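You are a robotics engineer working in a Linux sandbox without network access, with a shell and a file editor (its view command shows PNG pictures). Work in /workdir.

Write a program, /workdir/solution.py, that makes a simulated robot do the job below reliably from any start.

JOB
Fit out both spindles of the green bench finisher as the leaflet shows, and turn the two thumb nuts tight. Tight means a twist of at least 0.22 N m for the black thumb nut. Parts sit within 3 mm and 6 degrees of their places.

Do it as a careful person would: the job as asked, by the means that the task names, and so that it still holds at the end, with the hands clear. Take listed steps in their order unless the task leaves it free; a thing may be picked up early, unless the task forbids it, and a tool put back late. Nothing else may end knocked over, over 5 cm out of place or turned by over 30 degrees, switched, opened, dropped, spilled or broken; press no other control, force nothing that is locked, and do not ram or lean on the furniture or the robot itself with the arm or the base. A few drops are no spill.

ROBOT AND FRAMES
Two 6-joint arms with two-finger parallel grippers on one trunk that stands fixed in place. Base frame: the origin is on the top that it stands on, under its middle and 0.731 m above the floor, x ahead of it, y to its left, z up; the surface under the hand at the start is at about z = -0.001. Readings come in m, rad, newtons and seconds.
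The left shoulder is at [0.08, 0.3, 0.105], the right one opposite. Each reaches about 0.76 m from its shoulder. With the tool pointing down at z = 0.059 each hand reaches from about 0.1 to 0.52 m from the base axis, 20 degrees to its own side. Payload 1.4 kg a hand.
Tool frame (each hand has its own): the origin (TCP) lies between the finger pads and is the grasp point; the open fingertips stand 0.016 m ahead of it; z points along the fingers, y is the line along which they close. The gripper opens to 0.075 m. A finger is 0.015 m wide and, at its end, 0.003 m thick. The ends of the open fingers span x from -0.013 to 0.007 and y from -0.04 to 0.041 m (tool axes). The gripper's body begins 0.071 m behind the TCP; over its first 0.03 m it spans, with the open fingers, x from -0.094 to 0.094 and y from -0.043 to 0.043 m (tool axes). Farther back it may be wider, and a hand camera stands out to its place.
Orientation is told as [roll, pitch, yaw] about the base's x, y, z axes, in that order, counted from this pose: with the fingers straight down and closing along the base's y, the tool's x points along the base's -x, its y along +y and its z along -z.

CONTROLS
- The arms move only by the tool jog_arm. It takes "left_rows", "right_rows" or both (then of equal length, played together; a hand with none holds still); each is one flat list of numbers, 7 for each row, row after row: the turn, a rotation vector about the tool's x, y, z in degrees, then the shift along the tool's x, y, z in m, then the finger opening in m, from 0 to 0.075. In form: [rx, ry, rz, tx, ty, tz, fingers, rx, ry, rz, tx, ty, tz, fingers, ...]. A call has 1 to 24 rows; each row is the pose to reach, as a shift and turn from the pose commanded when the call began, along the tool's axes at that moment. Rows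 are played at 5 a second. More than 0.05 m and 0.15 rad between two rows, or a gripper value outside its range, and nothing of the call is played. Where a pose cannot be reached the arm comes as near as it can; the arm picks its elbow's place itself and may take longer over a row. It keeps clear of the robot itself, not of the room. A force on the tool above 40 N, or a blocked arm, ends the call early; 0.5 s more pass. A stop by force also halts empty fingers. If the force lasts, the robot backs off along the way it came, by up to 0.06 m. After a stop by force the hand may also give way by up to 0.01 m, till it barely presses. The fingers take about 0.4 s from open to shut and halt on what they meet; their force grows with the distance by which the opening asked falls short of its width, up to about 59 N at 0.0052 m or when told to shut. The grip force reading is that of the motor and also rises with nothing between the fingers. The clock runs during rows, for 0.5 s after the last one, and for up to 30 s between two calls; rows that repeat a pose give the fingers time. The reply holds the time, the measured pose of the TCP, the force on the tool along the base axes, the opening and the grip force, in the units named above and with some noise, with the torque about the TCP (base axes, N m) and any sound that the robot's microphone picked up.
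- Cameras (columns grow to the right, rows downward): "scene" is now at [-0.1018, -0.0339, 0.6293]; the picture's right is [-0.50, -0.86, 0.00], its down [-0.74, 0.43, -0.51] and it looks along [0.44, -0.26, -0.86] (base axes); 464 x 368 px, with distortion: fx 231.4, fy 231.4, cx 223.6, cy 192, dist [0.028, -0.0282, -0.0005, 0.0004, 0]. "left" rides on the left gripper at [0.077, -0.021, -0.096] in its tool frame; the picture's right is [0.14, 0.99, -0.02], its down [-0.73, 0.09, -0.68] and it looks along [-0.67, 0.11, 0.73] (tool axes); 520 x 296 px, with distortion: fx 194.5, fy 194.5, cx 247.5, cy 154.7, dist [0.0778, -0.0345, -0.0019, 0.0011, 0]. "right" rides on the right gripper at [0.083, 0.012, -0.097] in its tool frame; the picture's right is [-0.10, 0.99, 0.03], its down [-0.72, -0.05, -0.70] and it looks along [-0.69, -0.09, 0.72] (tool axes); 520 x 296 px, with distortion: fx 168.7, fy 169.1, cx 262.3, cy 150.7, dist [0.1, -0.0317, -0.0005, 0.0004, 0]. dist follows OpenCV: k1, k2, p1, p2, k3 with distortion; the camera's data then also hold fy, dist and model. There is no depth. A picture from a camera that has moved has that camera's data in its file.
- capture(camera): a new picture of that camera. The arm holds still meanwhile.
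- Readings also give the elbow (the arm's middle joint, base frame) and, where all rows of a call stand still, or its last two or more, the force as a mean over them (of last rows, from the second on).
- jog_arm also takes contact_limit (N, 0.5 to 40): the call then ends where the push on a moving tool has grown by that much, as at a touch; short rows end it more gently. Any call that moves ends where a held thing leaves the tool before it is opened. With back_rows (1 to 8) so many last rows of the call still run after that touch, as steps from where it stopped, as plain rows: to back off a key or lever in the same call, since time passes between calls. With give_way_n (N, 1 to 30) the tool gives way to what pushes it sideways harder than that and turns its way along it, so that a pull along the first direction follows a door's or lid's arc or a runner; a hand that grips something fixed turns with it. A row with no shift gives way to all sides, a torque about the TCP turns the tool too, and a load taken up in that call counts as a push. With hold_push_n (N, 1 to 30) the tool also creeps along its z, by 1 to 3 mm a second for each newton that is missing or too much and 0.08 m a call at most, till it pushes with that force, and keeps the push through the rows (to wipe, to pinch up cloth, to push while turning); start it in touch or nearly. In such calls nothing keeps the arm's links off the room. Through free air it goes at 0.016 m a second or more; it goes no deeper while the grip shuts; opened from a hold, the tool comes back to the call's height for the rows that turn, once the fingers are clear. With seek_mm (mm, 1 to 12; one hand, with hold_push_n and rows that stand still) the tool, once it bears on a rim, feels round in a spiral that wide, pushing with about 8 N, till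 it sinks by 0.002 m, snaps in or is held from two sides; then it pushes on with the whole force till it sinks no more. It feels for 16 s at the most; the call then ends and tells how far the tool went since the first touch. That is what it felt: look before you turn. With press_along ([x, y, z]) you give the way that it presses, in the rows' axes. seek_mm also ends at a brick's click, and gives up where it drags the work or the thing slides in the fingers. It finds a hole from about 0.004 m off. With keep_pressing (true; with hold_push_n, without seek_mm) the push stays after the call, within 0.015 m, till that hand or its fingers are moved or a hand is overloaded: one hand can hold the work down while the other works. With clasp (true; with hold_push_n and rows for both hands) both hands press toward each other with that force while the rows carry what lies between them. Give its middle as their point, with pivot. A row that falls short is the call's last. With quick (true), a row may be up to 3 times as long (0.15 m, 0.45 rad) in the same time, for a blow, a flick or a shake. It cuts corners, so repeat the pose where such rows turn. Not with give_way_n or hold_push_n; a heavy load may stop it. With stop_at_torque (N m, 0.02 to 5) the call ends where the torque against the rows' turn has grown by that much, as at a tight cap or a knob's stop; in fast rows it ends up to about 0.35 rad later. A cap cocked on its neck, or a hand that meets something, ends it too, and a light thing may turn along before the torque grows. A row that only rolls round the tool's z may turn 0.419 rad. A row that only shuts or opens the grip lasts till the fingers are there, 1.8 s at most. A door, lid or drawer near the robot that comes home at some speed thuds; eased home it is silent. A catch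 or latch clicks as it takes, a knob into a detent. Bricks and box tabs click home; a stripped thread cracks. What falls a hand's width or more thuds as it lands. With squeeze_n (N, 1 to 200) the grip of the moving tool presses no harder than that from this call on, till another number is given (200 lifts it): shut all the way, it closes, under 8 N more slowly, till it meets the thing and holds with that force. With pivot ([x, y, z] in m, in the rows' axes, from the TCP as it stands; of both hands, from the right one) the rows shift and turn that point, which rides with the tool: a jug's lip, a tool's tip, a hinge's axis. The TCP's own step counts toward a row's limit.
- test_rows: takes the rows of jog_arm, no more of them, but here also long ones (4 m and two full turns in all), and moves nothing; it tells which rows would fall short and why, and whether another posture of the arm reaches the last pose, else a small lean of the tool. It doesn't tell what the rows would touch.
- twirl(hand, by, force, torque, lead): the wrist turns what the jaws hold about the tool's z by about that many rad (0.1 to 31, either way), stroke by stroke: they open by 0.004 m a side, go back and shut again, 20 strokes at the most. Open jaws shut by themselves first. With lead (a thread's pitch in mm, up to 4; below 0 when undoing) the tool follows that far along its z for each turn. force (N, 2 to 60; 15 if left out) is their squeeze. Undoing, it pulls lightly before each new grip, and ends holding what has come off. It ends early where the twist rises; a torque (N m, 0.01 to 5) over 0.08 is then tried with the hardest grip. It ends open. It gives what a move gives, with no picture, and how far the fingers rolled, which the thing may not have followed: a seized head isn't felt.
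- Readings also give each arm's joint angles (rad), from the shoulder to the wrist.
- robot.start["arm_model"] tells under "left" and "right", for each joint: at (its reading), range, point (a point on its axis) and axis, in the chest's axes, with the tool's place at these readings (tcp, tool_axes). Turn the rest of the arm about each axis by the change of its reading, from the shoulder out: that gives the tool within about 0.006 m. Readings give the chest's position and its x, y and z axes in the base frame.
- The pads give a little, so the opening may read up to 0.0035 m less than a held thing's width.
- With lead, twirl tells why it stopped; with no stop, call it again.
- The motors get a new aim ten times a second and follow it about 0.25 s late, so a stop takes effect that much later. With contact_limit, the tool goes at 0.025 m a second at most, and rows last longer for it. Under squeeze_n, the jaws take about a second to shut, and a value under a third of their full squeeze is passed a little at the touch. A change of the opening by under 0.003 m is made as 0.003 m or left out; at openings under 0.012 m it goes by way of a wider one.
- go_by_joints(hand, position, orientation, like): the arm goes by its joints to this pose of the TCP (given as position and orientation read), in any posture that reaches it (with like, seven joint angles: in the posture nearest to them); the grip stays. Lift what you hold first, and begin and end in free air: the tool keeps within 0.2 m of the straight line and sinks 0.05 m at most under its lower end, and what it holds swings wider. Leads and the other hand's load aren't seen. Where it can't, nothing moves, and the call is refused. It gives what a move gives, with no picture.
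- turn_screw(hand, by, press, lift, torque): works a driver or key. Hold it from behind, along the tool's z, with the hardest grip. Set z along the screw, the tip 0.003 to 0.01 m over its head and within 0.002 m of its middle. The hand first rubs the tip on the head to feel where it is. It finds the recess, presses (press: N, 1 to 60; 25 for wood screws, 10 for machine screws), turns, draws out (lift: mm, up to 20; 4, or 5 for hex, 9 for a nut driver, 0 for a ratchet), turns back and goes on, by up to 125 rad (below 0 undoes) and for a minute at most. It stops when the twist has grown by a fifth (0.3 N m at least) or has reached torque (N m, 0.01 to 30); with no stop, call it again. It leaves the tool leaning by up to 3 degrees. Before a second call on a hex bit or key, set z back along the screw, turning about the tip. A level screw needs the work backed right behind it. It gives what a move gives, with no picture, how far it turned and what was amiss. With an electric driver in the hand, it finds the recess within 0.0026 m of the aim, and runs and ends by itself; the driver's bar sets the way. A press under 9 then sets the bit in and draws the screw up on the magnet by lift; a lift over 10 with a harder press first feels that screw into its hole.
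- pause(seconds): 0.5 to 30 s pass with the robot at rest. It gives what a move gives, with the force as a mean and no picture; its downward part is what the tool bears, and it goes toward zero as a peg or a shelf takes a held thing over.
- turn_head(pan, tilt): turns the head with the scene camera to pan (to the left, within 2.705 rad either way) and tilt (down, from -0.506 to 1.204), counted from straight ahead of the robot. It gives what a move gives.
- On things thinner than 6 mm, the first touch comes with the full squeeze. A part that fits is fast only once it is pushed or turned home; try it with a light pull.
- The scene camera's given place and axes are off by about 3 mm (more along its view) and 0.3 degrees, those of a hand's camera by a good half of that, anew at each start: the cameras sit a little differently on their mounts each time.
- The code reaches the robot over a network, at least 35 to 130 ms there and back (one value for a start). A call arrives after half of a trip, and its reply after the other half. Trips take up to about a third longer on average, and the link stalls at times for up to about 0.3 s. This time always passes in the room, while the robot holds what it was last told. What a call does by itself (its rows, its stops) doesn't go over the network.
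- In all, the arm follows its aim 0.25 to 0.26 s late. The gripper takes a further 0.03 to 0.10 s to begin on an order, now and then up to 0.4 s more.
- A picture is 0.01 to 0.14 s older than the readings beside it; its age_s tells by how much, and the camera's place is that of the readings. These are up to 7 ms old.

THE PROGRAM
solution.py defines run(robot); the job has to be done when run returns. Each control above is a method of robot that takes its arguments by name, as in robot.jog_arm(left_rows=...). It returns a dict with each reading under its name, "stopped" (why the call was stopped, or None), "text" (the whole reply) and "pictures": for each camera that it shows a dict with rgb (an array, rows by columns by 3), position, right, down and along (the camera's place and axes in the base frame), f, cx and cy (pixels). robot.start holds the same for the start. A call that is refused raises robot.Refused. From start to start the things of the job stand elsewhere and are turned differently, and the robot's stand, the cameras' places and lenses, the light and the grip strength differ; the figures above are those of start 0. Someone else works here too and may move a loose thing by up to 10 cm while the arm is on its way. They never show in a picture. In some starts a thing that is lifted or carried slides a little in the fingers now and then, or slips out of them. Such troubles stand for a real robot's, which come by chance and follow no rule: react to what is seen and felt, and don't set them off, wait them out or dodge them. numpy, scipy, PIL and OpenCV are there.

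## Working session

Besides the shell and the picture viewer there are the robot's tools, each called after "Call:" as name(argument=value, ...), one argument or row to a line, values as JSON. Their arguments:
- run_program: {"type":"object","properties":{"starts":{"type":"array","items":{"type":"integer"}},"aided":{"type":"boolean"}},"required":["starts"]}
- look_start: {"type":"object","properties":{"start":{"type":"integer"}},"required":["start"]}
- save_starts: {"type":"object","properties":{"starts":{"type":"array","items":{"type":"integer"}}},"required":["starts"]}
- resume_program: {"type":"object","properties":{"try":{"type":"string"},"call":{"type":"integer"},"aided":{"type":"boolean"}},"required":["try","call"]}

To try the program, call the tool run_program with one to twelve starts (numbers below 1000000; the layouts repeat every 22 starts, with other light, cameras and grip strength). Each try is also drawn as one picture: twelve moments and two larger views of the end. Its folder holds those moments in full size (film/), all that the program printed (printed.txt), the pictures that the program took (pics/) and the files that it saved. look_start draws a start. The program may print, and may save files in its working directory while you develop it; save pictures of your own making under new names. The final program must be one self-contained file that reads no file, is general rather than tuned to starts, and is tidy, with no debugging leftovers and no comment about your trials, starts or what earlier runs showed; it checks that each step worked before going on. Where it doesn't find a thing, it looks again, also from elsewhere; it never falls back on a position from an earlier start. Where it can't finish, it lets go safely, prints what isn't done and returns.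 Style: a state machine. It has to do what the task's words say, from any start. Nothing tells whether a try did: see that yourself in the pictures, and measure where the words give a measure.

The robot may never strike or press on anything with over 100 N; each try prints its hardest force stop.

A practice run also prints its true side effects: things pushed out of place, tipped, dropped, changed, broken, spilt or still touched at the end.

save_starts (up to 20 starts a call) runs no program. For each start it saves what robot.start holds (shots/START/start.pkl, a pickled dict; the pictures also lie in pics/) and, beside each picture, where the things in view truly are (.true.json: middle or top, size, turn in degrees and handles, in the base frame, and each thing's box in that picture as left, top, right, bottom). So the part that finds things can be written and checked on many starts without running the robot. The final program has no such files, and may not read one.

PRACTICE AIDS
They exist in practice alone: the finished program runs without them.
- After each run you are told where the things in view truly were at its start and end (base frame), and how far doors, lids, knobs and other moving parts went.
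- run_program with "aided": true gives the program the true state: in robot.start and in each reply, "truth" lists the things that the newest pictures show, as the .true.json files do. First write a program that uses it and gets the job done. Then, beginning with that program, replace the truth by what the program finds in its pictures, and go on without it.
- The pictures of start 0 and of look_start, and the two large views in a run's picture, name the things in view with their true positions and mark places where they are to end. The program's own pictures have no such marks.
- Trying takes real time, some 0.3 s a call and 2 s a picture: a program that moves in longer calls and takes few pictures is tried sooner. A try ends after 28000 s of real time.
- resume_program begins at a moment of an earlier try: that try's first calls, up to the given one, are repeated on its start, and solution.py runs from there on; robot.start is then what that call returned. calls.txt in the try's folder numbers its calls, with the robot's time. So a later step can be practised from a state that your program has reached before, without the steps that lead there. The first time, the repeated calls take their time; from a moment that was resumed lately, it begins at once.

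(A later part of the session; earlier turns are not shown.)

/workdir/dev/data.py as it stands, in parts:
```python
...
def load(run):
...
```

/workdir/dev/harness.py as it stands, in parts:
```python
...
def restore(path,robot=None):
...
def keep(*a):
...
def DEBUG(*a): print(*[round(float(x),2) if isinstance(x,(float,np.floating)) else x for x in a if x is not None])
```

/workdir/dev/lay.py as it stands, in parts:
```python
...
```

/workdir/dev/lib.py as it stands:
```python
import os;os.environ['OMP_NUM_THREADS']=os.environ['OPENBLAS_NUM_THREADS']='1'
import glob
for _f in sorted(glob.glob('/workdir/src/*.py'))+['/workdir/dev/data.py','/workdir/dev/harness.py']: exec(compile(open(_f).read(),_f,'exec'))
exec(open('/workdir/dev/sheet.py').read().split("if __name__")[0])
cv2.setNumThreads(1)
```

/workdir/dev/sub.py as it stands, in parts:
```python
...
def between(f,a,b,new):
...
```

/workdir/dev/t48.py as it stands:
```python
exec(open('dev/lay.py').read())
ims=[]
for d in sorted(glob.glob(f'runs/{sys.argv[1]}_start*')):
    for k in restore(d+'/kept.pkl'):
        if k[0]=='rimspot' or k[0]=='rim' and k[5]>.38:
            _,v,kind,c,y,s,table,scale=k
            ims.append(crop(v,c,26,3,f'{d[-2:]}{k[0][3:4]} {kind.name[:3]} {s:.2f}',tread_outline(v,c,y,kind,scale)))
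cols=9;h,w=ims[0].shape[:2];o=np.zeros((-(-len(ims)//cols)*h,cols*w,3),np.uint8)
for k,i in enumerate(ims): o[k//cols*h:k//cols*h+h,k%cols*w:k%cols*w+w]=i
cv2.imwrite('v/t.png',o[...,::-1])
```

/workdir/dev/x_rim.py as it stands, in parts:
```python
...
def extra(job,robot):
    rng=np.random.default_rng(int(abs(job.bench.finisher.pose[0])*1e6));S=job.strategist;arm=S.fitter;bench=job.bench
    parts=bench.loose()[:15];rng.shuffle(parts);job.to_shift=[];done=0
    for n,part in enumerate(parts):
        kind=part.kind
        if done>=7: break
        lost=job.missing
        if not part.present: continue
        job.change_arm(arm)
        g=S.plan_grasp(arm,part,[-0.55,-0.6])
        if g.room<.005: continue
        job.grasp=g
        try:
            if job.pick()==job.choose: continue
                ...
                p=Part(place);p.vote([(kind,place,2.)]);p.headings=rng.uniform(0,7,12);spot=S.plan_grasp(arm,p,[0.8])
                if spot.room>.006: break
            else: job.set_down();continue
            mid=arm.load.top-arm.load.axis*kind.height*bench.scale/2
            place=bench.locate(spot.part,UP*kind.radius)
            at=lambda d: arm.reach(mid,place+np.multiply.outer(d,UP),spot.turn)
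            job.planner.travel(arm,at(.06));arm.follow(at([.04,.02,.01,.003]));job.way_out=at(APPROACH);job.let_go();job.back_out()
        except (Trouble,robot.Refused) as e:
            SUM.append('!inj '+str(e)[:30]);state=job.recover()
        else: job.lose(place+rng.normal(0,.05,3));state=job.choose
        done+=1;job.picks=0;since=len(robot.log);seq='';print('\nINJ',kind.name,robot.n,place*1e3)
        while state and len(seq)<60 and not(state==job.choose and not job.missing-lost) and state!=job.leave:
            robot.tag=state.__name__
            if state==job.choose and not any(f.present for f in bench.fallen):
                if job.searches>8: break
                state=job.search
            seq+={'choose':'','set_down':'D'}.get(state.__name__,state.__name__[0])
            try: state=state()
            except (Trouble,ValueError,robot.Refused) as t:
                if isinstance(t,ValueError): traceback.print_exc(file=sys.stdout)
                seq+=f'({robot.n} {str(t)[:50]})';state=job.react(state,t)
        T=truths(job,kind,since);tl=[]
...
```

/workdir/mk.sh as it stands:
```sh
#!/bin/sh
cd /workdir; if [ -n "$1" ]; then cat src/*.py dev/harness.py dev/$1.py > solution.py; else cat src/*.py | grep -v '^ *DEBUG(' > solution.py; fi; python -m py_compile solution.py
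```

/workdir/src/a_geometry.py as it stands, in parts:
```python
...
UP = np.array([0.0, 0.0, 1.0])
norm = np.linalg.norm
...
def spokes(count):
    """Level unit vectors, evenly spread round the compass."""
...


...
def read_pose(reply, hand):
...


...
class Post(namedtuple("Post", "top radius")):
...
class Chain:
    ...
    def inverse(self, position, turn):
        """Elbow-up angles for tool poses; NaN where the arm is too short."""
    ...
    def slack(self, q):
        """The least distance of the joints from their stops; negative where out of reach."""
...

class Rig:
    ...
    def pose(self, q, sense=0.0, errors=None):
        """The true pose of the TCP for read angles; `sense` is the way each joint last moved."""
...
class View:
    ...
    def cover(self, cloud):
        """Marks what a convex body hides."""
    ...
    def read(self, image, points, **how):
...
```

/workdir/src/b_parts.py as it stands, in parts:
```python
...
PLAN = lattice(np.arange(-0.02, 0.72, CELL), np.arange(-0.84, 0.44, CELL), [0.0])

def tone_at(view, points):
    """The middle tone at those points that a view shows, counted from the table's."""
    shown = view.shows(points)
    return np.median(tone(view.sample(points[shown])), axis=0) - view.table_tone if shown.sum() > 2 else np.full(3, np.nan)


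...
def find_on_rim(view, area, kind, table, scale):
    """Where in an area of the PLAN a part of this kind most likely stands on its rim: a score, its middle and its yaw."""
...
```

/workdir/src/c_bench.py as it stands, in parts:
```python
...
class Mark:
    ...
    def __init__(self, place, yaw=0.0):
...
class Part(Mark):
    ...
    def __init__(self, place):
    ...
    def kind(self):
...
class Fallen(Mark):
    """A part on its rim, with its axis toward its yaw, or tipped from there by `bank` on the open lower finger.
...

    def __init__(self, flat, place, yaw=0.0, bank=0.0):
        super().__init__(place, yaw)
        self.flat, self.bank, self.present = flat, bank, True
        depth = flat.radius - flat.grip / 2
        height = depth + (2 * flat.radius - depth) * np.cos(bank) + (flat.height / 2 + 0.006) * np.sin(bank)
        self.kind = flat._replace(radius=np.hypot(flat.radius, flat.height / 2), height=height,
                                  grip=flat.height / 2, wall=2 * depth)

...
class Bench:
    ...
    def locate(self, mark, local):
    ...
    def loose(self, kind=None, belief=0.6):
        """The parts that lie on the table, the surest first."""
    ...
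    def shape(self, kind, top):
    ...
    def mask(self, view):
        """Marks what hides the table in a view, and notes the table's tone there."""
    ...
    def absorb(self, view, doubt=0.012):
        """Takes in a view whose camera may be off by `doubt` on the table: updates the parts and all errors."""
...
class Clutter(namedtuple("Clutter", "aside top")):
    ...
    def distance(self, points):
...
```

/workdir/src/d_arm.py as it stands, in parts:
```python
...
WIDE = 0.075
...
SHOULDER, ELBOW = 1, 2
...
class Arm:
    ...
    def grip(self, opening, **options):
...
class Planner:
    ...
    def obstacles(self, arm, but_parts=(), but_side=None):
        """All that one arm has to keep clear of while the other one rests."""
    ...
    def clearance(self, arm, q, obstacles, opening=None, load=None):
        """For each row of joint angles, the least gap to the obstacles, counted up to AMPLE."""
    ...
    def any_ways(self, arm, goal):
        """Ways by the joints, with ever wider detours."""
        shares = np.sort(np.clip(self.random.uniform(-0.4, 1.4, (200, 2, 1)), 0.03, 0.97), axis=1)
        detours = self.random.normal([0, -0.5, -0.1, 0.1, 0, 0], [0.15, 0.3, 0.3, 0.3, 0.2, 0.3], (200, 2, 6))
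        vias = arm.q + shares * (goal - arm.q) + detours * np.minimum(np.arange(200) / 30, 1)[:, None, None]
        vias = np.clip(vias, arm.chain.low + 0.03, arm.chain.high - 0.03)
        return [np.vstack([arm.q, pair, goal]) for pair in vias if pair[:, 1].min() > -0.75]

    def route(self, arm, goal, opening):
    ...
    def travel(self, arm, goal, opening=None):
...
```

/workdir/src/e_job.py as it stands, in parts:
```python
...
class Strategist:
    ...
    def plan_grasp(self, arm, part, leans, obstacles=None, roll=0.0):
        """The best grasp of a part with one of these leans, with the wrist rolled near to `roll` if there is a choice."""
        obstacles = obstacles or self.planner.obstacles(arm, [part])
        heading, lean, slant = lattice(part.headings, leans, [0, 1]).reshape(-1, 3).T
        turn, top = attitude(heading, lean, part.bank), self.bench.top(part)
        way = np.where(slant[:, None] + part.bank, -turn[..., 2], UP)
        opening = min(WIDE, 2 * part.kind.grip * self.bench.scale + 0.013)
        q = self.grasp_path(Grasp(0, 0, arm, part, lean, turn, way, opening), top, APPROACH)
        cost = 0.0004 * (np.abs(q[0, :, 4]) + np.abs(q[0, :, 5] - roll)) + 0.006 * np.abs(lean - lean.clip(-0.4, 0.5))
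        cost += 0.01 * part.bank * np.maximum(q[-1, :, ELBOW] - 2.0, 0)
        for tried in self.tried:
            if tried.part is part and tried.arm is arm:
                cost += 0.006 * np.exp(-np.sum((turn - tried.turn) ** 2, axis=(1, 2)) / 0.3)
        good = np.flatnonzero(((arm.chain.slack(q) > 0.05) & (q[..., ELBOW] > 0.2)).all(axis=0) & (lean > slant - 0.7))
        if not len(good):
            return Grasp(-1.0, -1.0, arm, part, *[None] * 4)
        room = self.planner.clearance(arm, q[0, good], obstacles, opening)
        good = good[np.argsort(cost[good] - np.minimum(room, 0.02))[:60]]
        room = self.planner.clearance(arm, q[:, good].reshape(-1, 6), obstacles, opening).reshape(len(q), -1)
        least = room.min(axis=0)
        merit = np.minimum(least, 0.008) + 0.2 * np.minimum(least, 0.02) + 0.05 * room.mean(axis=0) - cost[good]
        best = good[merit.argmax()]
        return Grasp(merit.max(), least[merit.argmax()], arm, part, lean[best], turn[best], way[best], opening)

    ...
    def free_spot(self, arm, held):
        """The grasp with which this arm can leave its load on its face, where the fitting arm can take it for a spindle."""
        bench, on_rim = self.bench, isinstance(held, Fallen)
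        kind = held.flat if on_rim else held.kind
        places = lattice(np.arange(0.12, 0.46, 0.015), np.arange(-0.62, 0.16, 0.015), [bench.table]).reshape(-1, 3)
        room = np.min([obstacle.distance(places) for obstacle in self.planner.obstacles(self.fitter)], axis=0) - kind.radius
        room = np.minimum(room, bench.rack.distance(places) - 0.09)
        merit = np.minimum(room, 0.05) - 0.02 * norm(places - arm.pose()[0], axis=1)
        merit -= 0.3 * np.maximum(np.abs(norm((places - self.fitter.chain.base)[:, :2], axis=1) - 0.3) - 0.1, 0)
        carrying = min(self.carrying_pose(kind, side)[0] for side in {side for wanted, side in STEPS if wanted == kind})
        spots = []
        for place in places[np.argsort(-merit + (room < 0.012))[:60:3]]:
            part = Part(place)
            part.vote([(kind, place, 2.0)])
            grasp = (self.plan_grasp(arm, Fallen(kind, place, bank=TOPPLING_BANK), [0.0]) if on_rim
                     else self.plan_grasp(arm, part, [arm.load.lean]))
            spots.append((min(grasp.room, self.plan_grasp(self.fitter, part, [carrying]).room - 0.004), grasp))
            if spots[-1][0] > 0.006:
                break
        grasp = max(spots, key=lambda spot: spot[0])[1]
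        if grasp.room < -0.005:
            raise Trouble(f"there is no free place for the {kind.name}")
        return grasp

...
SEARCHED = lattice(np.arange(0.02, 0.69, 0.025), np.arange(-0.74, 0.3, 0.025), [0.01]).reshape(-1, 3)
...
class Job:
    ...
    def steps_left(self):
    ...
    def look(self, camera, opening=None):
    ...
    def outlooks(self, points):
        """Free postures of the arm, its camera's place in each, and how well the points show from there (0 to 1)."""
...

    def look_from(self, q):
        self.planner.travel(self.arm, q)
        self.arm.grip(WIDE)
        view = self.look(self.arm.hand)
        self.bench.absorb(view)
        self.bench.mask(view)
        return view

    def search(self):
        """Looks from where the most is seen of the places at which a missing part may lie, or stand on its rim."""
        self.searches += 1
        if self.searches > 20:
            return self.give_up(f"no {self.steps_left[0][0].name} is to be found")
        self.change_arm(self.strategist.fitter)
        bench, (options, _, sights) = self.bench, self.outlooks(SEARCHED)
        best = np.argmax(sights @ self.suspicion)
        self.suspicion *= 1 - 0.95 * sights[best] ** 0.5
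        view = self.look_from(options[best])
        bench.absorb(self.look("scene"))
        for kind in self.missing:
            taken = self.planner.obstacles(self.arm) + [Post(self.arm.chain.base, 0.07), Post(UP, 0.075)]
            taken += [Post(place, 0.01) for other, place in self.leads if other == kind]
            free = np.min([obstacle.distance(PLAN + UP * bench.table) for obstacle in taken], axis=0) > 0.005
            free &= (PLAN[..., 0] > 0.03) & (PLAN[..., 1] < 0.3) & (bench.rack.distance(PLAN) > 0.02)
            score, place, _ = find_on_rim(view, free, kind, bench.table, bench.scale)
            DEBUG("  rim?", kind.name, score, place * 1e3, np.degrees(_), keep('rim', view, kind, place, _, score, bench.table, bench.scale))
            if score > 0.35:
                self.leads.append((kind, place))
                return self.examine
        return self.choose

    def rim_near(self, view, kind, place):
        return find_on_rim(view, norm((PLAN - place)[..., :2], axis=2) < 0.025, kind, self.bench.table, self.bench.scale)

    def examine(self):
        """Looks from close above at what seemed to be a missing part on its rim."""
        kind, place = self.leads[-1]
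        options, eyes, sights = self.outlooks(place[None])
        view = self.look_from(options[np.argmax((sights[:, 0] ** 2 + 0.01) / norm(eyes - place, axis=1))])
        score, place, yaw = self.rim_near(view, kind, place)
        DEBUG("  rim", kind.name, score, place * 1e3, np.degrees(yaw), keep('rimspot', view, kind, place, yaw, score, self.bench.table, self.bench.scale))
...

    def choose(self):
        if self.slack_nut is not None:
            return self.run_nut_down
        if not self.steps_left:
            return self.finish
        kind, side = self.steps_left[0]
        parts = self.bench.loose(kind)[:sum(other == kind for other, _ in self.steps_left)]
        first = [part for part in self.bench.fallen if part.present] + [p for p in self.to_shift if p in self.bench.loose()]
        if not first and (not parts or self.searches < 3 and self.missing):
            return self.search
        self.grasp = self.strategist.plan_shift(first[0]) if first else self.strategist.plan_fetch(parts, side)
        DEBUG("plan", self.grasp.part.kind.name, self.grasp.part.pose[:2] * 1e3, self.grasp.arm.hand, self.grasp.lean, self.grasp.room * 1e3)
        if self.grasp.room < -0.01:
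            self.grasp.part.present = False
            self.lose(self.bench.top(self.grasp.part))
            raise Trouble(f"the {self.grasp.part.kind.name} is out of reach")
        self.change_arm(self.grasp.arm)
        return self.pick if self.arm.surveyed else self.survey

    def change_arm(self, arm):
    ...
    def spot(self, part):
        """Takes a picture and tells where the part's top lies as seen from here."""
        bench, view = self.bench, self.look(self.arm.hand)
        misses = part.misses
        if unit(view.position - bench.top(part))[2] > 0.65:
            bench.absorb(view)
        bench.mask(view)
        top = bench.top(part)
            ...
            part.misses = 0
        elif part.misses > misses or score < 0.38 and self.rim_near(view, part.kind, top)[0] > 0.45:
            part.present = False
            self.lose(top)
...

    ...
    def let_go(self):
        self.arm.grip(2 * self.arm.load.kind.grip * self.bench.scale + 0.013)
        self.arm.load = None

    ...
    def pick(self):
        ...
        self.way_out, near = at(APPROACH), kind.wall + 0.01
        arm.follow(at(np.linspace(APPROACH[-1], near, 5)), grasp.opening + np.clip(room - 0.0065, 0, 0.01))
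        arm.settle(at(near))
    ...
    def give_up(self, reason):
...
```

Call:
run_program(
  starts=[3001,3003,3004,3005,3006,3008],
  aided=true,
)

```text
start 3001: the program ran to its end; ended at 875 s after 464 calls; force stops 0; side effects: none; picture: runs/033_start3001/film.png
truly, at the start (base frame, m): steel flange middle [0.189, -0.186, 0.003], turned -1.0 degrees; red sanding drum middle [0.243, -0.114, 0.013], turned -77.0 degrees; yellow sanding drum middle [0.164, -0.049, 0.011], turned -152.0 degrees; blue spacer middle [0.486, -0.478, 0.005], turned 72.0 degrees; brass burnishing disc middle [0.48, -0.13, 0.006], turned -95.0 degrees; steel flange middle [0.204, -0.456, 0.003], turned -111.0 degrees; steel flange middle [0.254, -0.18, 0.003], turned -151.0 degrees; black round brush middle [0.304, -0.536, 0.015], turned -70.0 degrees; white felt mop middle [0.613, -0.611, 0.008], turned 81.0 degrees; blue spacer middle [0.113, -0.458, 0.005], turned -124.0 degrees; brown round brush middle [0.278, -0.324, 0.015], turned -46.0 degrees; steel flange middle [0.562, -0.042, 0.003], turned -143.0 degrees; black thumb nut middle [0.424, -0.15, 0.007], turned -101.0 degrees; black thumb nut middle [0.461, -0.027, 0.007], turned 109.0 degrees; pink heel cup middle [0.472, 0.266, 0.024], turned 1.0 degrees; pink buckle strap middle [0.478, 0.183, 0.03], turned 1.0 degrees
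truly, at the end (base frame, m): steel flange middle [0.438, -0.091, 0.015], turned 120.0 degrees; red sanding drum middle [0.127, 0.067, 0.013], turned -17.0 degrees; blue spacer middle [0.493, -0.282, 0.005], turned -164.0 degrees; yellow sanding drum middle [0.24, -0.618, 0.018], turned -171.0 degrees; blue spacer middle [0.486, -0.478, 0.005], turned 72.0 degrees; brass burnishing disc middle [0.48, -0.13, 0.006], turned -95.0 degrees; steel flange middle [0.204, -0.456, 0.003], turned -111.0 degrees; steel flange middle [0.254, -0.18, 0.003], turned -151.0 degrees; black round brush middle [0.345, -0.585, 0.015], turned 28.0 degrees; white felt mop middle [0.613, -0.611, 0.008], turned 81.0 degrees; blue spacer middle [0.498, -0.538, 0.005], turned 87.0 degrees; brown round brush middle [0.307, -0.327, 0.015], turned 22.0 degrees; steel flange middle [0.562, -0.042, 0.003], turned -143.0 degrees; black thumb nut middle [0.314, -0.107, 0.007], turned -42.0 degrees; black thumb nut middle [0.461, -0.027, 0.007], turned 109.0 degrees; right black outsole middle [0.275, 0.278, 0.017], turned -18.0 degrees
left; 15; None; spacer se; thumb nut sepDs; red drum sepDs; brown brush s; flange sesssese(312 the flange is out of reach)rssese(341 the flange is out of reach) LOST; yellow drum sesese(410 the yellow drum is out of reach)rsse(424 the flange is out of reach) LOST; black brush se

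start 3003: the program ran to its end; ended at 795 s after 480 calls; force stops 0; side effects: the hand isn't clear of fn nut1; picture: runs/033_start3003/film.png
truly, at the start (base frame, m): steel flange middle [0.351, -0.124, -0.005], turned -136.0 degrees; red sanding drum middle [0.477, -0.285, 0.006], turned 145.0 degrees; blue spacer middle [0.584, -0.031, -0.002], turned 143.0 degrees; yellow sanding drum middle [0.159, -0.05, 0.004], turned 70.0 degrees; blue spacer middle [0.115, -0.497, -0.002], turned 122.0 degrees; brass burnishing disc middle [0.176, -0.323, -0.002], turned 161.0 degrees; steel flange middle [0.509, 0.008, -0.005], turned -1.0 degrees; black round brush middle [0.237, -0.261, 0.008], turned 21.0 degrees; white felt mop middle [0.465, -0.09, 0.0], turned 49.0 degrees; blue spacer middle [0.315, -0.033, -0.002], turned 87.0 degrees; brown round brush middle [0.368, -0.514, 0.008], turned 151.0 degrees; steel flange middle [0.476, -0.388, -0.005], turned -154.0 degrees; black thumb nut middle [0.372, -0.053, -0.001], turned -2.0 degrees; black thumb nut middle [0.45, -0.562, -0.001], turned 45.0 degrees; pink heel cup middle [0.439, 0.315, 0.015], turned 3.0 degrees; pink buckle strap middle [0.448, 0.235, 0.02], turned 3.0 degrees
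truly, at the end (base frame, m): red sanding drum middle [0.477, -0.285, 0.006], turned 145.0 degrees; blue spacer middle [0.584, -0.031, -0.002], turned 143.0 degrees; yellow sanding drum middle [0.145, -0.486, 0.004], turned -53.0 degrees; steel flange middle [0.107, 0.025, 0.009], turned -157.0 degrees; steel flange middle [0.509, 0.008, -0.005], turned -1.0 degrees; black round brush middle [0.179, -0.16, 0.008], turned 18.0 degrees; white felt mop middle [0.131, -0.063, 0.016], turned 68.0 degrees; brown round brush middle [0.368, -0.514, 0.008], turned 151.0 degrees; black thumb nut middle [0.372, -0.053, -0.001], turned -2.0 degrees; black thumb nut middle [0.215, 0.155, -0.001], turned 9.0 degrees; right cork midsole middle [0.272, 0.225, -0.003], turned -3.0 degrees; right cream footbed middle [0.329, 0.076, -0.005], turned -9.0 degrees; right black outsole middle [0.284, 0.319, 0.009], turned 3.0 degrees; pink flower strap middle [0.452, 0.148, 0.015], turned 3.0 degrees; pink buckle strap middle [0.448, 0.235, 0.02], turned 3.0 degrees; pink heel cup middle [0.439, 0.315, 0.015], turned 3.0 degrees
left; 15; None; spacer sepDs; thumb nut sep(130 the thumb nut is not in the fingers)rs; flange sessep(192 the flange is not in the fingers)rsep(213 the flange is not in the fingers) LOST; yellow drum sepDse; black brush se; spacer p(357 the flange is not in the fingers)rsesepDs; mop sesep(460 the flange is not in the fingers)rsep(480 the flange is not in the fingers) LOST

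start 3004: the program ran to its end; ended at 770 s after 410 calls; force stops 1, the hardest at 40 N; side effects: the hand isn't clear of fn fine03; picture: runs/033_start3004/film.png
truly, at the start (base frame, m): steel flange middle [0.557, 0.162, -0.002], turned 156.0 degrees; red sanding drum middle [0.196, -0.332, 0.01], turned -97.0 degrees; blue spacer middle [0.451, -0.198, 0.001], turned 143.0 degrees; yellow sanding drum middle [0.217, -0.063, 0.008], turned 85.0 degrees; blue spacer middle [0.231, 0.069, 0.001], turned -157.0 degrees; brass burnishing disc middle [0.431, 0.165, 0.002], turned -34.0 degrees; steel flange middle [0.587, 0.086, -0.002], turned 129.0 degrees; steel flange middle [0.414, -0.341, -0.002], turned -101.0 degrees; black round brush middle [0.491, -0.482, 0.012], turned 169.0 degrees; white felt mop middle [0.393, 0.012, 0.004], turned -161.0 degrees; blue spacer middle [0.265, -0.337, 0.001], turned 58.0 degrees; brown round brush middle [0.254, -0.194, 0.012], turned -133.0 degrees; steel flange middle [0.096, -0.137, -0.002], turned -78.0 degrees; black thumb nut middle [0.297, 0.174, 0.003], turned -57.0 degrees; black thumb nut middle [0.28, -0.448, 0.003], turned -1.0 degrees; pink buckle strap middle [0.499, 0.325, 0.025], turned -6.0 degrees
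truly, at the end (base frame, m): 
left; 15; None; flange sespDs; flange sesesepDs; mop ; brown brush s; red drum sepDs(299 no free way for the arm)rs(300 no free way for the arm) LOST; thumb nut sep(332 the thumb nut is not in the fingers)rsep(354 the thumb nut is not in the fingers) LOST; yellow drum sepD(410 the right arm was stopped in row 5 (right hand): t) LOST

start 3005: the program ran to its end; ended at 102 s after 40 calls; force stops 0; side effects: none; picture: runs/033_start3005/film.png
truly, at the start (base frame, m): steel flange middle [0.231, -0.089, -0.003], turned -75.0 degrees; red sanding drum middle [0.277, -0.244, 0.009], turned 131.0 degrees; yellow sanding drum middle [0.127, -0.004, 0.007], turned 142.0 degrees; blue spacer middle [0.25, -0.035, 0.0], turned -59.0 degrees; brass burnishing disc middle [0.375, -0.034, 0.0], turned 179.0 degrees; steel flange middle [0.246, -0.461, -0.003], turned -171.0 degrees; steel flange middle [0.24, -0.172, -0.003], turned -138.0 degrees; black round brush middle [0.16, -0.389, 0.011], turned 180.0 degrees; white felt mop middle [0.131, -0.073, 0.002], turned 71.0 degrees; blue spacer middle [0.429, -0.084, 0.0], turned 21.0 degrees; brown round brush middle [0.344, -0.559, 0.011], turned -101.0 degrees; steel flange middle [0.173, -0.599, -0.003], turned 23.0 degrees; black thumb nut middle [0.286, -0.377, 0.001], turned -143.0 degrees; black thumb nut middle [0.429, -0.525, 0.001], turned -51.0 degrees; pink heel cup middle [0.462, 0.292, 0.019], turned 0.0 degrees; pink buckle strap middle [0.468, 0.205, 0.024], turned 0.0 degrees
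truly, at the end (base frame, m): steel flange middle [0.231, -0.089, -0.003], turned -75.0 degrees; red sanding drum middle [0.277, -0.244, 0.009], turned 131.0 degrees; yellow sanding drum middle [0.181, 0.022, 0.007], turned 145.0 degrees; blue spacer middle [0.25, -0.035, 0.0], turned -59.0 degrees; brass burnishing disc middle [0.375, -0.034, 0.0], turned 179.0 degrees; steel flange middle [0.246, -0.461, -0.003], turned -171.0 degrees; steel flange middle [0.24, -0.172, -0.003], turned -138.0 degrees; black round brush middle [0.16, -0.389, 0.011], turned 180.0 degrees; white felt mop middle [0.131, -0.073, 0.002], turned 71.0 degrees; blue spacer middle [0.429, -0.084, 0.0], turned 21.0 degrees; brown round brush middle [0.344, -0.559, 0.011], turned -101.0 degrees; steel flange middle [0.173, -0.599, -0.003], turned 23.0 degrees; black thumb nut middle [0.286, -0.377, 0.001], turned -143.0 degrees; black thumb nut middle [0.429, -0.525, 0.001], turned -51.0 degrees; right cream footbed middle [0.348, 0.078, -0.003], turned 29.0 degrees; right cork midsole middle [0.308, 0.197, -0.002], turned 0.0 degrees
left; 15; None; !inj the yellow drum does not lie w; ine 2001, in extra
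    done+=1;job.picks=0;since=len(robot.log);seq='';print('\nINJ',kind.name,robot.n,place*1e3)
                                                                                    ^^^^^
UnboundLocalError: cannot access local variable 'place' where it is not associated with a value

start 3006: the program ran to its end; ended at 672 s after 412 calls; force stops 0; side effects: none; picture: runs/033_start3006/film.png
truly, at the start (base frame, m): steel flange middle [0.21, -0.23, -0.001], turned -122.0 degrees; red sanding drum middle [0.532, 0.022, 0.011], turned -143.0 degrees; blue spacer middle [0.396, -0.568, 0.002], turned -67.0 degrees; yellow sanding drum middle [0.151, -0.029, 0.009], turned 25.0 degrees; blue spacer middle [0.135, -0.235, 0.002], turned -111.0 degrees; brass burnishing disc middle [0.04, -0.439, 0.002], turned -38.0 degrees; steel flange middle [0.385, -0.076, -0.001], turned 61.0 degrees; steel flange middle [0.29, -0.47, -0.001], turned 18.0 degrees; black round brush middle [0.205, -0.418, 0.013], turned 157.0 degrees; white felt mop middle [0.278, -0.231, 0.005], turned 134.0 degrees; blue spacer middle [0.209, -0.098, 0.002], turned -129.0 degrees; brown round brush middle [0.387, -0.453, 0.013], turned -150.0 degrees; steel flange middle [0.31, -0.556, -0.001], turned -1.0 degrees; black thumb nut middle [0.33, -0.005, 0.004], turned 37.0 degrees; black thumb nut middle [0.582, -0.519, 0.004], turned 99.0 degrees; pink buckle strap middle [0.437, 0.248, 0.023], turned 2.0 degrees
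truly, at the end (base frame, m): 
left; 15; None; mop sepDs; brass disc sepDs; !inj the right arm was stopped in r; brown brush s; black brush s; flange sepDs; flange sepDs; spacer sepDs

start 3008: the program ran to its end; ended at 108 s after 43 calls; force stops 0; side effects: none; picture: runs/033_start3008/film.png
truly, at the start (base frame, m): steel flange middle [0.369, -0.509, 0.004], turned 29.0 degrees; red sanding drum middle [0.219, -0.07, 0.014], turned -35.0 degrees; blue spacer middle [0.103, -0.014, 0.006], turned -36.0 degrees; yellow sanding drum middle [0.112, 0.089, 0.013], turned 89.0 degrees; blue spacer middle [0.205, -0.145, 0.006], turned 7.0 degrees; brass burnishing disc middle [0.166, -0.305, 0.007], turned 105.0 degrees; steel flange middle [0.402, 0.04, 0.004], turned -40.0 degrees; steel flange middle [0.096, -0.157, 0.004], turned -135.0 degrees; black round brush middle [0.157, -0.454, 0.016], turned 10.0 degrees; white felt mop middle [0.319, 0.028, 0.009], turned 32.0 degrees; blue spacer middle [0.041, -0.072, 0.006], turned -18.0 degrees; brown round brush middle [0.3, -0.397, 0.016], turned -97.0 degrees; steel flange middle [0.069, -0.454, 0.004], turned -118.0 degrees; black thumb nut middle [0.255, 0.015, 0.008], turned -40.0 degrees; black thumb nut middle [0.23, -0.316, 0.008], turned 90.0 degrees; pink buckle strap middle [0.405, 0.29, 0.03], turned 1.0 degrees
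truly, at the end (base frame, m): red sanding drum middle [0.219, -0.07, 0.014], turned -35.0 degrees; blue spacer middle [0.103, -0.014, 0.006], turned -36.0 degrees; yellow sanding drum middle [0.053, 0.146, 0.013], turned 90.0 degrees; blue spacer middle [0.205, -0.145, 0.006], turned 7.0 degrees; brass burnishing disc middle [0.166, -0.305, 0.007], turned 105.0 degrees; steel flange middle [0.402, 0.04, 0.004], turned -40.0 degrees; steel flange middle [0.096, -0.157, 0.004], turned -135.0 degrees; black round brush middle [0.157, -0.454, 0.016], turned 10.0 degrees; white felt mop middle [0.319, 0.028, 0.009], turned 32.0 degrees; blue spacer middle [0.041, -0.072, 0.006], turned -18.0 degrees; steel flange middle [0.069, -0.454, 0.004], turned -118.0 degrees; black thumb nut middle [0.23, -0.316, 0.008], turned 90.0 degrees; right cream footbed middle [0.233, 0.159, 0.004], turned -5.0 degrees; right cork midsole middle [0.222, 0.278, 0.006], turned -4.0 degrees; right black outsole middle [0.267, 0.392, 0.016], turned 24.0 degrees; pink heel cup middle [0.398, 0.373, 0.025], turned 1.0 degrees
left; 15; None; !inj the yellow drum is not in the ; ine 2001, in extra
    done+=1;job.picks=0;since=len(robot.log);seq='';print('\nINJ',kind.name,robot.n,place*1e3)
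                                                                                    ^^^^^
UnboundLocalError: cannot access local variable 'place' where it is not associated with a value
```

```bash
cd /workdir && sed -i "s/if k\[0\]=='rimspot' or k\[0\]=='rim' and k\[5\]>.38/if k[0]=='rimspot'/" dev/t48.py; python dev/t48.py 033; sed -n '/INJ red/,$p' runs/033_start3004/out.txt | cut -c1-220;  sed -n '/INJ thumb/,/TRUTH/p' runs/033_start3003/out.txt | cut -c1-200; grep -h -B1 -A1 'plan yellow' runs/033_start3001/out.txt
```

```text
INJ red drum 264 [ 320.  -360.    21.4]
  rim? red drum 0.7 [ 320.2 -351.    21.4] 29.79
  rim red drum 0.86 [ 323.8 -349.    21.4] 22.35
plan red drum [ 323.8 -349. ] right -0.2 25.45
  grip 31.1 32.92 [-0.2 -0.9 -2. ]
Trouble in search: no free way for the arm
Trouble in search: no free way for the arm
TRUTH []
  spot 0.9 [0.1 0.1 0. ]
  grip 33.7 34.99 [-0.8  1.  -0.2]

INJ thumb nut 317 [220.  120.   12.1]
  rim? red drum 0.04 [387.  -37.   21.3] 96.83
  rim? thumb nut 0.49 [217.  117.   12.1] 67.04
  rim thumb nut 0.49 [223.  109.   12.1] 163.87
plan thumb nut [223. 109.] right 0.5 22.9
  grip 30.2 18.51 [ 0.8 -0.   1.7]
Trouble in pick: the thumb nut is not in the fingers
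  rim? thumb nut 0.42 [297.4 159.   12.1] 7.45
  rim thumb nut 0.41 [299.  169.4  12.1] 156.42
plan thumb nut [299.  169.4] left 0.0 4.71
  grip 0.0 18.51 [ 0.4  1.2 -1.5]
Trouble in pick: the thumb nut is not in the fingers
TRUTH []
  spot 0.96 [-0.1 -0.1  0. ]
  grip 39.8 43.22 [ 0.9 -0.4 -1.9]

INJ yellow drum 375 [ 400.  -360.    16.1]
  rim? yellow drum 0.72 [ 394.6 -355.4   16. ] 29.79
  rim yellow drum 0.83 [ 392.6 -358.2   16. ] 29.79
plan yellow drum [ 392.6 -358.2] right -0.2 26.69
  grip 26.8 28.81 [ 0.5  0.1 -1. ]
Trouble in set_down: the right arm was stopped in row 5 (right hand): the force on the tool passed its limit at 40 N (the readings are from after the stop); the commanded pose is now the measured one
TRUTH []
INJ thumb nut 116 [200.  140.    9.4]
  rim? thumb nut 0.58 [197.8 143.    9.3] 29.79
  rim thumb nut 0.55 [199.8 140.6   9.3] 178.76
plan thumb nut [199.8 140.6] right 0.35 23.61
  grip 0.0 17.51 [ 6.9 -0.9  1.4]
Trouble in pick: the thumb nut is not in the fingers
TRUTH [((203, 142, 6), 90, -61.0), ((203, 142, 6), 90, -59.0)]
  rim yellow drum 0.89 [ 241.8 -614.6   16.7] 96.83
plan yellow drum [ 241.8 -614.6] right -0.2 -16.88
Trouble in choose: the yellow drum is out of reach
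```

View /workdir/v/t.png

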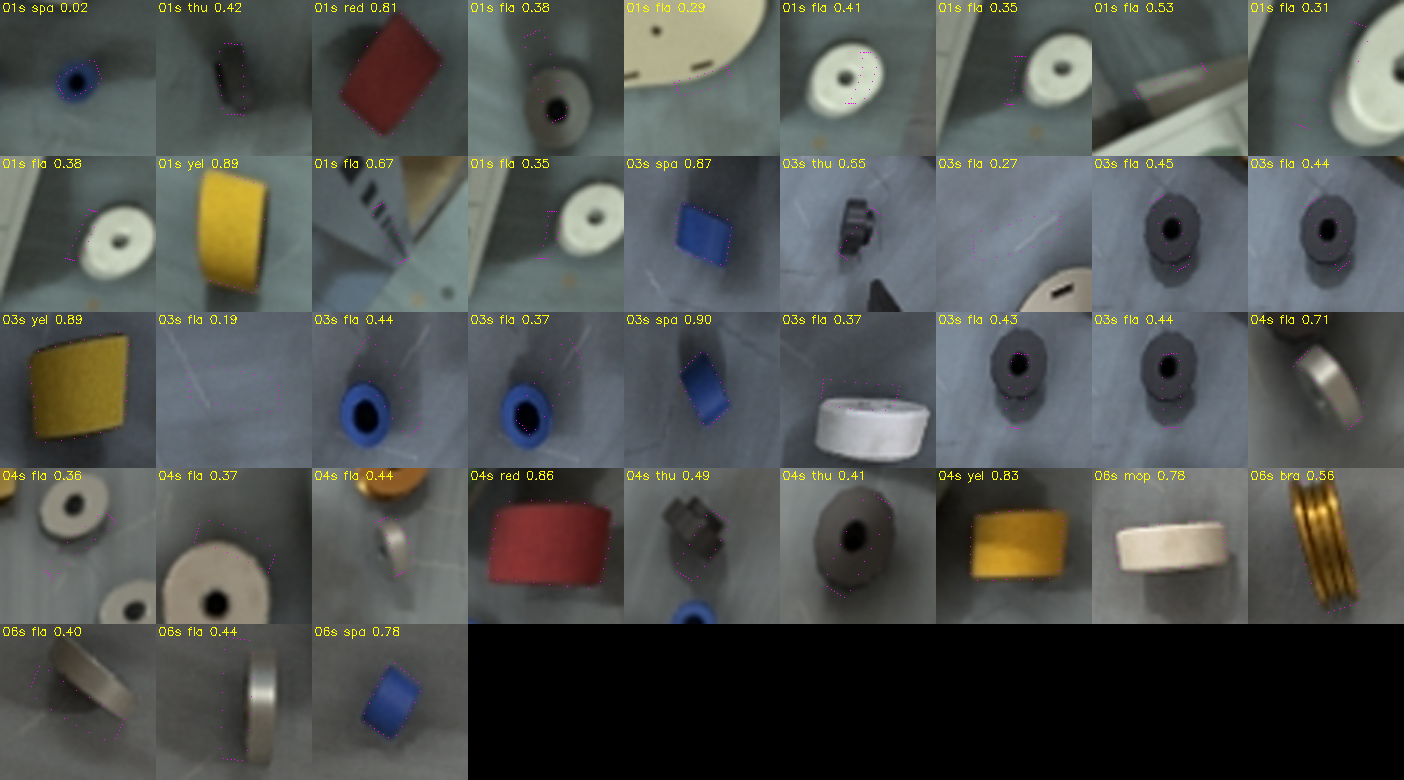

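```bash
cd /workdir && cat > dev/t49.py <<'EOF'
exec(open('dev/lay.py').read())
job=restore(sorted(glob.glob('runs/033_start3004/job*.pkl'))[0]);arm=job.arm
L=pickle.load(open('runs/033_start3004/log.pkl','rb'))
for i,(n,k,r,t) in enumerate(L):
    if (290<i<302 or i>404) and n=='jog_arm':
        T=[x for x in r.get('truth',[]) if 'drum' in x['name']];arm.q=arm.chain.inverse(*read_pose(r,'right'))
        print(i,r['_fn'][-4:-2],arm.pose()[0]*1e3,arm.q*10,round(r['right_width']*1e3),[(np.array(x['centre'])*1e3,x['tilt']) for x in T],job.planner.clearance(arm,arm.q[None],[],r['right_width'])*1e3)
print([(p.kind.name,(p.pose[:2]*1e3).round().tolist(),round(float(p.belief),1)) for p in job.bench.loose()])
EOF
python dev/t49.py; grep Trouble runs/033_start3006/out.txt | cut -c1-200; python - <<'EOF'
import pickle
L=pickle.load(open('/workdir/runs/033_start3006/log.pkl','rb'))
print([(i,r['stopped'][:120]) for i,(n,k,r,t) in enumerate(L) if r.get('stopped')])
EOF
```

```text
292 ['set_down', 'follow'] [ 231.9 -178.1   37.6] [-0.3 -8.  27.6  4.6 -6.4  9.8] 31 [] [19.1]
294 ['settle', 'nudge'] [ 234.1 -177.5   41. ] [-0.3 -8.2 27.7  4.4 -6.4  9.8] 31 [] [18.6]
296 ['set_down', 'let_go'] [ 234.8 -177.1   41.9] [-0.2 -8.2 27.7  4.3 -6.4  9.8] 46 [] [19.]
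298 ['back_out', 'follow'] [ 194.2 -217.1   65.9] [-5.4 -8.7 26.1 11.3 -9.1  3.4] 46 [] [8.8]
406 ['settle', 'nudge'] [ 365.9 -380.6   37. ] [-6.1 -1.6 25.6 -1.2 -4.6 11.9] 27 [] [30.]
408 ['set_down', 'let_go'] [ 366.4 -380.4   37.8] [-6.1 -1.6 25.5 -1.2 -4.6 11.9] 42 [] [25.9]
410 ['back_out', 'follow'] [ 343.  -380.6   41.2] [-6.8 -2.8 26.  -0.4 -5.1 11.3] 42 [] [29.4]
[('yellow drum', [215.0, -64.0], 9.6), ('mop', [390.0, 11.0], 8.6), ('flange', [411.0, -342.0], 8.0), ('black brush', [488.0, -482.0], 7.3), ('spacer', [229.0, 68.0], 6.7), ('brass disc', [429.0, 164.0], 6.3), ('spacer', [448.0, -199.0], 5.9), ('brown brush', [251.0, -195.0], 5.8), ('spacer', [262.0, -337.0], 5.7), ('red drum', [194.0, -333.0], 4.9), ('thumb nut', [278.0, -449.0], 4.8), ('flange', [584.0, 84.0], 4.6), ('thumb nut', [295.0, 173.0], 4.2), ('flange', [554.0, 160.0], 3.4), ('flange', [94.0, -138.0], 1.4)]
[(160, 'stopped in row 6 (right hand): the held thing left the tool; the commanded pose is now the measured one')]
```

```bash
cd /workdir && python - <<'EOF'
import pickle,numpy as np,cv2,glob
L=pickle.load(open('/workdir/runs/033_start3004/log.pkl','rb'))
for i in (402,404,406,408,410):
    r=L[i][2];print(i,L[i][0],r.get('right_position'),r.get('right_orientation'),r.get('right_ft_force'),r.get('right_wrist_torque'),r.get('right_width'))
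print(L[410][2]['text'][:300])
f=sorted(glob.glob('runs/033_start3004/film/*'));print(f[-3:],cv2.imread(f[-1]).shape)
im=cv2.imread('runs/033_start3004/film.png');print(im.shape);cv2.imwrite('v/t.png',im[-im.shape[0]*2//5:])
EOF
```

```text
402 jog_arm [0.3624, -0.3779, 0.0319] [0.937, -0.012, -1.597] [-5.6, 2.0, 1.2] [0.04, 0.08, 0.07] 0.0268
404 jog_arm [0.364, -0.3786, 0.0328] [0.943, -0.013, -1.595] [-3.6, 1.8, 0.4] [0.01, 0.13, -0.05] 0.0268
406 jog_arm [0.3651, -0.3793, 0.036] [0.955, -0.019, -1.597] [0.4, -0.8, -4.3] [-0.04, 0.12, -0.02] 0.0268
408 jog_arm [0.3656, -0.3791, 0.0368] [0.958, -0.019, -1.593] [-1.0, -0.8, -3.8] [-0.04, 0.11, -0.07] 0.0418
410 jog_arm [0.3421, -0.3795, 0.0402] [0.96, -0.03, -1.59] [-2.8, -1.3, 3.1] [0.1, 0.06, 0.05] 0.0418
clock: 770.0
left_position: [0.2415, 0.3567, 0.2594]
left_orientation: [-0.002, -0.504, 0.303]
left_ft_force: [0.4, -0.2, -0.6]
left_wrist_torque: [0.02, -0.01, 0.0]
left_width: 0.0
left_grip_force: 31.3
left_joint angles: [-0.305, -0.442, 0.0, 1.628, 1.449, 1.567, -0.003]
left_elbow: [-0.0281, 0.27
['runs/033_start3004/film/09_636s.png', 'runs/033_start3004/film/10_710s.png', 'runs/033_start3004/film/11_770s.png'] (400, 640, 3)
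(1000, 1280, 3)
```

View /workdir/v/t.png

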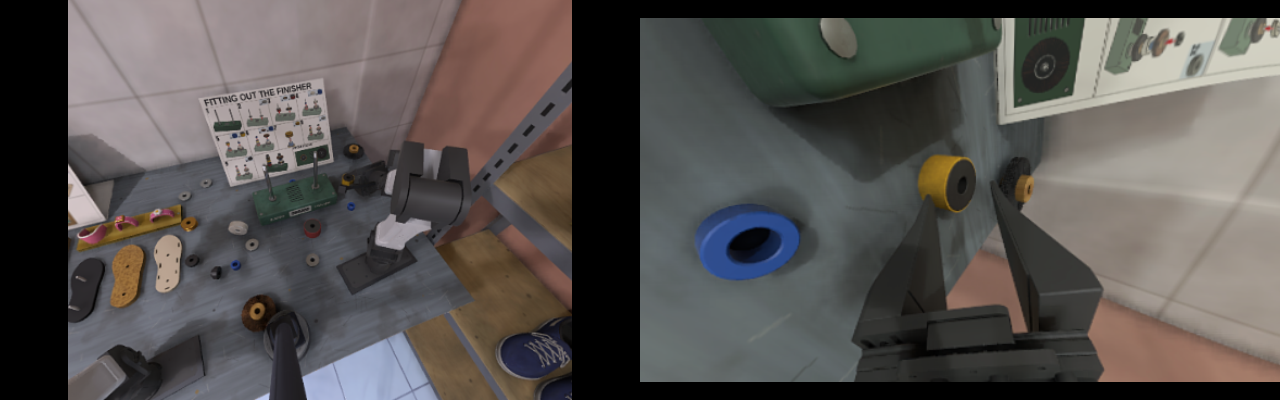

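```bash
cd /workdir && cat > /tmp/ed.py <<'EOF'
import sys;sys.path.insert(0,'dev');from sub import *
sub('d','''        return [np.vstack([arm.q, pair, goal]) for pair in vias if pair[:, 1].min() > -0.75]
''','''        vias[..., SHOULDER] = np.maximum(vias[..., SHOULDER], -0.75)
        return [np.vstack([arm.q, pair, goal]) for pair in vias]
''')
sub('e','''        cost += 0.01 * part.bank * np.maximum(q[-1, :, ELBOW] - 2.0, 0)
''','')
sub('e','''        good = np.flatnonzero(((arm.chain.slack(q) > 0.05) & (q[..., ELBOW] > 0.2)).all(axis=0) & (lean > slant - 0.7))
''','''        easy = (arm.chain.slack(q) > 0.05) & (q[..., ELBOW] > 0.2) & (part.bank * q[..., SHOULDER] > -0.4)
        good = np.flatnonzero(easy.all(axis=0) & (lean > slant - 0.7))
''')
sub('e','''            spots.append((min(grasp.room, self.plan_grasp(self.fitter, part, [carrying]).room - 0.004), grasp))
''','''            later = self.plan_grasp(self.fitter, part, [carrying])
            spots.append((min(grasp.room - 0.01 * on_rim, later.room - 0.004), grasp))
''')
sub('c','''    def __init__(self, flat, place, yaw=0.0, bank=0.0):
        super().__init__(place, yaw)
        self.flat, self.bank, self.present = flat, bank, True
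''','''    def __init__(self, flat, place, yaw=0.0, score=1.0, bank=0.0):
        super().__init__(place, yaw)
        self.flat, self.score, self.bank, self.present = flat, score, bank, True
''')
between('e','    def look_from(self, q):','    def choose(self):','''    def look_from(self, q):
        """Takes in a picture from this posture, and returns it with all that is known covered."""
        bench = self.bench
        self.planner.travel(self.arm, q)
        self.arm.grip(WIDE)
        view = self.look(self.arm.hand)
        bench.absorb(view)
        bench.mask(view)
        for part in bench.loose(belief=1.5):
            view.cover(bench.locate(part, spokes(16) * (part.kind.radius + 0.002) + UP * [[[0]], [[part.kind.height]]]))
        return view

    def free_area(self):
        """The cells of the PLAN at which a missing part may stand."""
        bench, floor = self.bench, PLAN + UP * self.bench.table
        taken = self.planner.obstacles(self.arm) + [Post(self.arm.chain.base, 0.07), Post(UP, 0.075)]
        free = np.min([obstacle.distance(floor) for obstacle in taken], axis=0) > 0.005
        free &= np.minimum(bench.rack.distance(floor), bench.leaflet.distance(floor + UP * 0.05)) > 0.025
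        return free & (PLAN[..., 0] > 0.03) & (PLAN[..., 1] < 0.3)

    def search(self):
        """Looks from where the most is seen of the places at which a missing part may lie, or stand on its rim."""
        self.searches += 1
        if self.searches > 20:
            return self.give_up(f"no {self.steps_left[0][0].name} is to be found")
        self.change_arm(self.strategist.fitter)
        bench, (options, _, sights) = self.bench, self.outlooks(SEARCHED)
        best = np.argmax(sights @ self.suspicion)
        self.suspicion *= 1 - 0.95 * sights[best] ** 0.5
        view = self.look_from(options[best])
        bench.absorb(self.look("scene"))
        for kind in self.missing:
            followed = np.any([area_round(place, 0.015) for other, place in self.leads if other == kind], axis=0)
            score, place, _ = find_on_rim(view, self.free_area() & ~followed, kind, bench.table, bench.scale)
            DEBUG("  rim?", kind.name, score, place * 1e3, np.degrees(_), keep('rim', view, kind, place, _, score, bench.table, bench.scale))
            if score > 0.35:
                self.leads.append((kind, place))
                return self.examine
        return self.choose

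    def examine(self):
        """Looks from close above at what seemed to be a missing part on its rim."""
        bench, (kind, place) = self.bench, self.leads[-1]
        options, eyes, sights = self.outlooks(place[None])
        view = self.look_from(options[np.argmax((sights[:, 0] ** 2 + 0.01) / norm(eyes - place, axis=1))])
        score, place, yaw = find_on_rim(view, self.free_area() & area_round(place, 0.025), kind, bench.table, bench.scale)
        DEBUG("  rim", kind.name, score, place * 1e3, np.degrees(yaw), keep('rimspot', view, kind, place, yaw, score, self.bench.table, self.bench.scale))
        if score > 0.4:
            bench.fallen.append(Fallen(kind, place, yaw, score))
        return self.choose

    def to_topple(self):
        """The missing parts that stand on their rims; a doubtful one counts only after a longer search."""
        bench = self.bench
        bench.fallen = sorted((p for p in bench.fallen if p.present and p.flat in self.missing), key=lambda p: -p.score)
        return [part for part in bench.fallen if part.score > 0.65 - 0.04 * self.searches]

''')
sub('e','first = [part for part in self.bench.fallen if part.present] + [p for p in self.to_shift if p in self.bench.loose()]','first = self.to_topple() + [part for part in self.to_shift if part in self.bench.loose()]')
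sub('e','''        elif part.misses > misses or score < 0.38 and self.rim_near(view, part.kind, top)[0] > 0.45:
''','''        elif part.misses > misses or (
                score < 0.38 and find_on_rim(view, area_round(top, 0.025), part.kind, bench.table, bench.scale)[0] > 0.45):
''')
sub('b','''def tone_at(view''','''def area_round(place, radius):
    return norm((PLAN - place)[..., :2], axis=2) < radius


def tone_at(view''')
sub('e','self.arm.grip(2 * self.arm.load.kind.grip * self.bench.scale + 0.013)','self.arm.grip(max(2 * self.arm.load.kind.grip * self.bench.scale, self.arm.width) + 0.013)')
sub('e','np.clip(room - 0.0065, 0, 0.01)','np.clip(room - 0.0065, 0, 0.02)')
EOF
python /tmp/ed.py; sed -i "s/SUM.append('!inj '+str(e)\[:30\]);state=job.recover()/SUM.append('!inj '+str(e)[:30]);state=job.recover();place=UP/; s/if state==job.choose and not any(f.present for f in bench.fallen)/if state==job.choose and not job.to_topple()/; s/if done>=7: break/if done>=7 or job.missing: break/; s/        done+=1;job.picks=0/        print([(p.kind.name,(p.pose[:2]*1e3).round().tolist(),round(float(p.belief),1)) for p in bench.loose(kind)]);done+=1;job.picks=0/" dev/x_rim.py; ./mk.sh x_rim
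```

```text
(no output)
```

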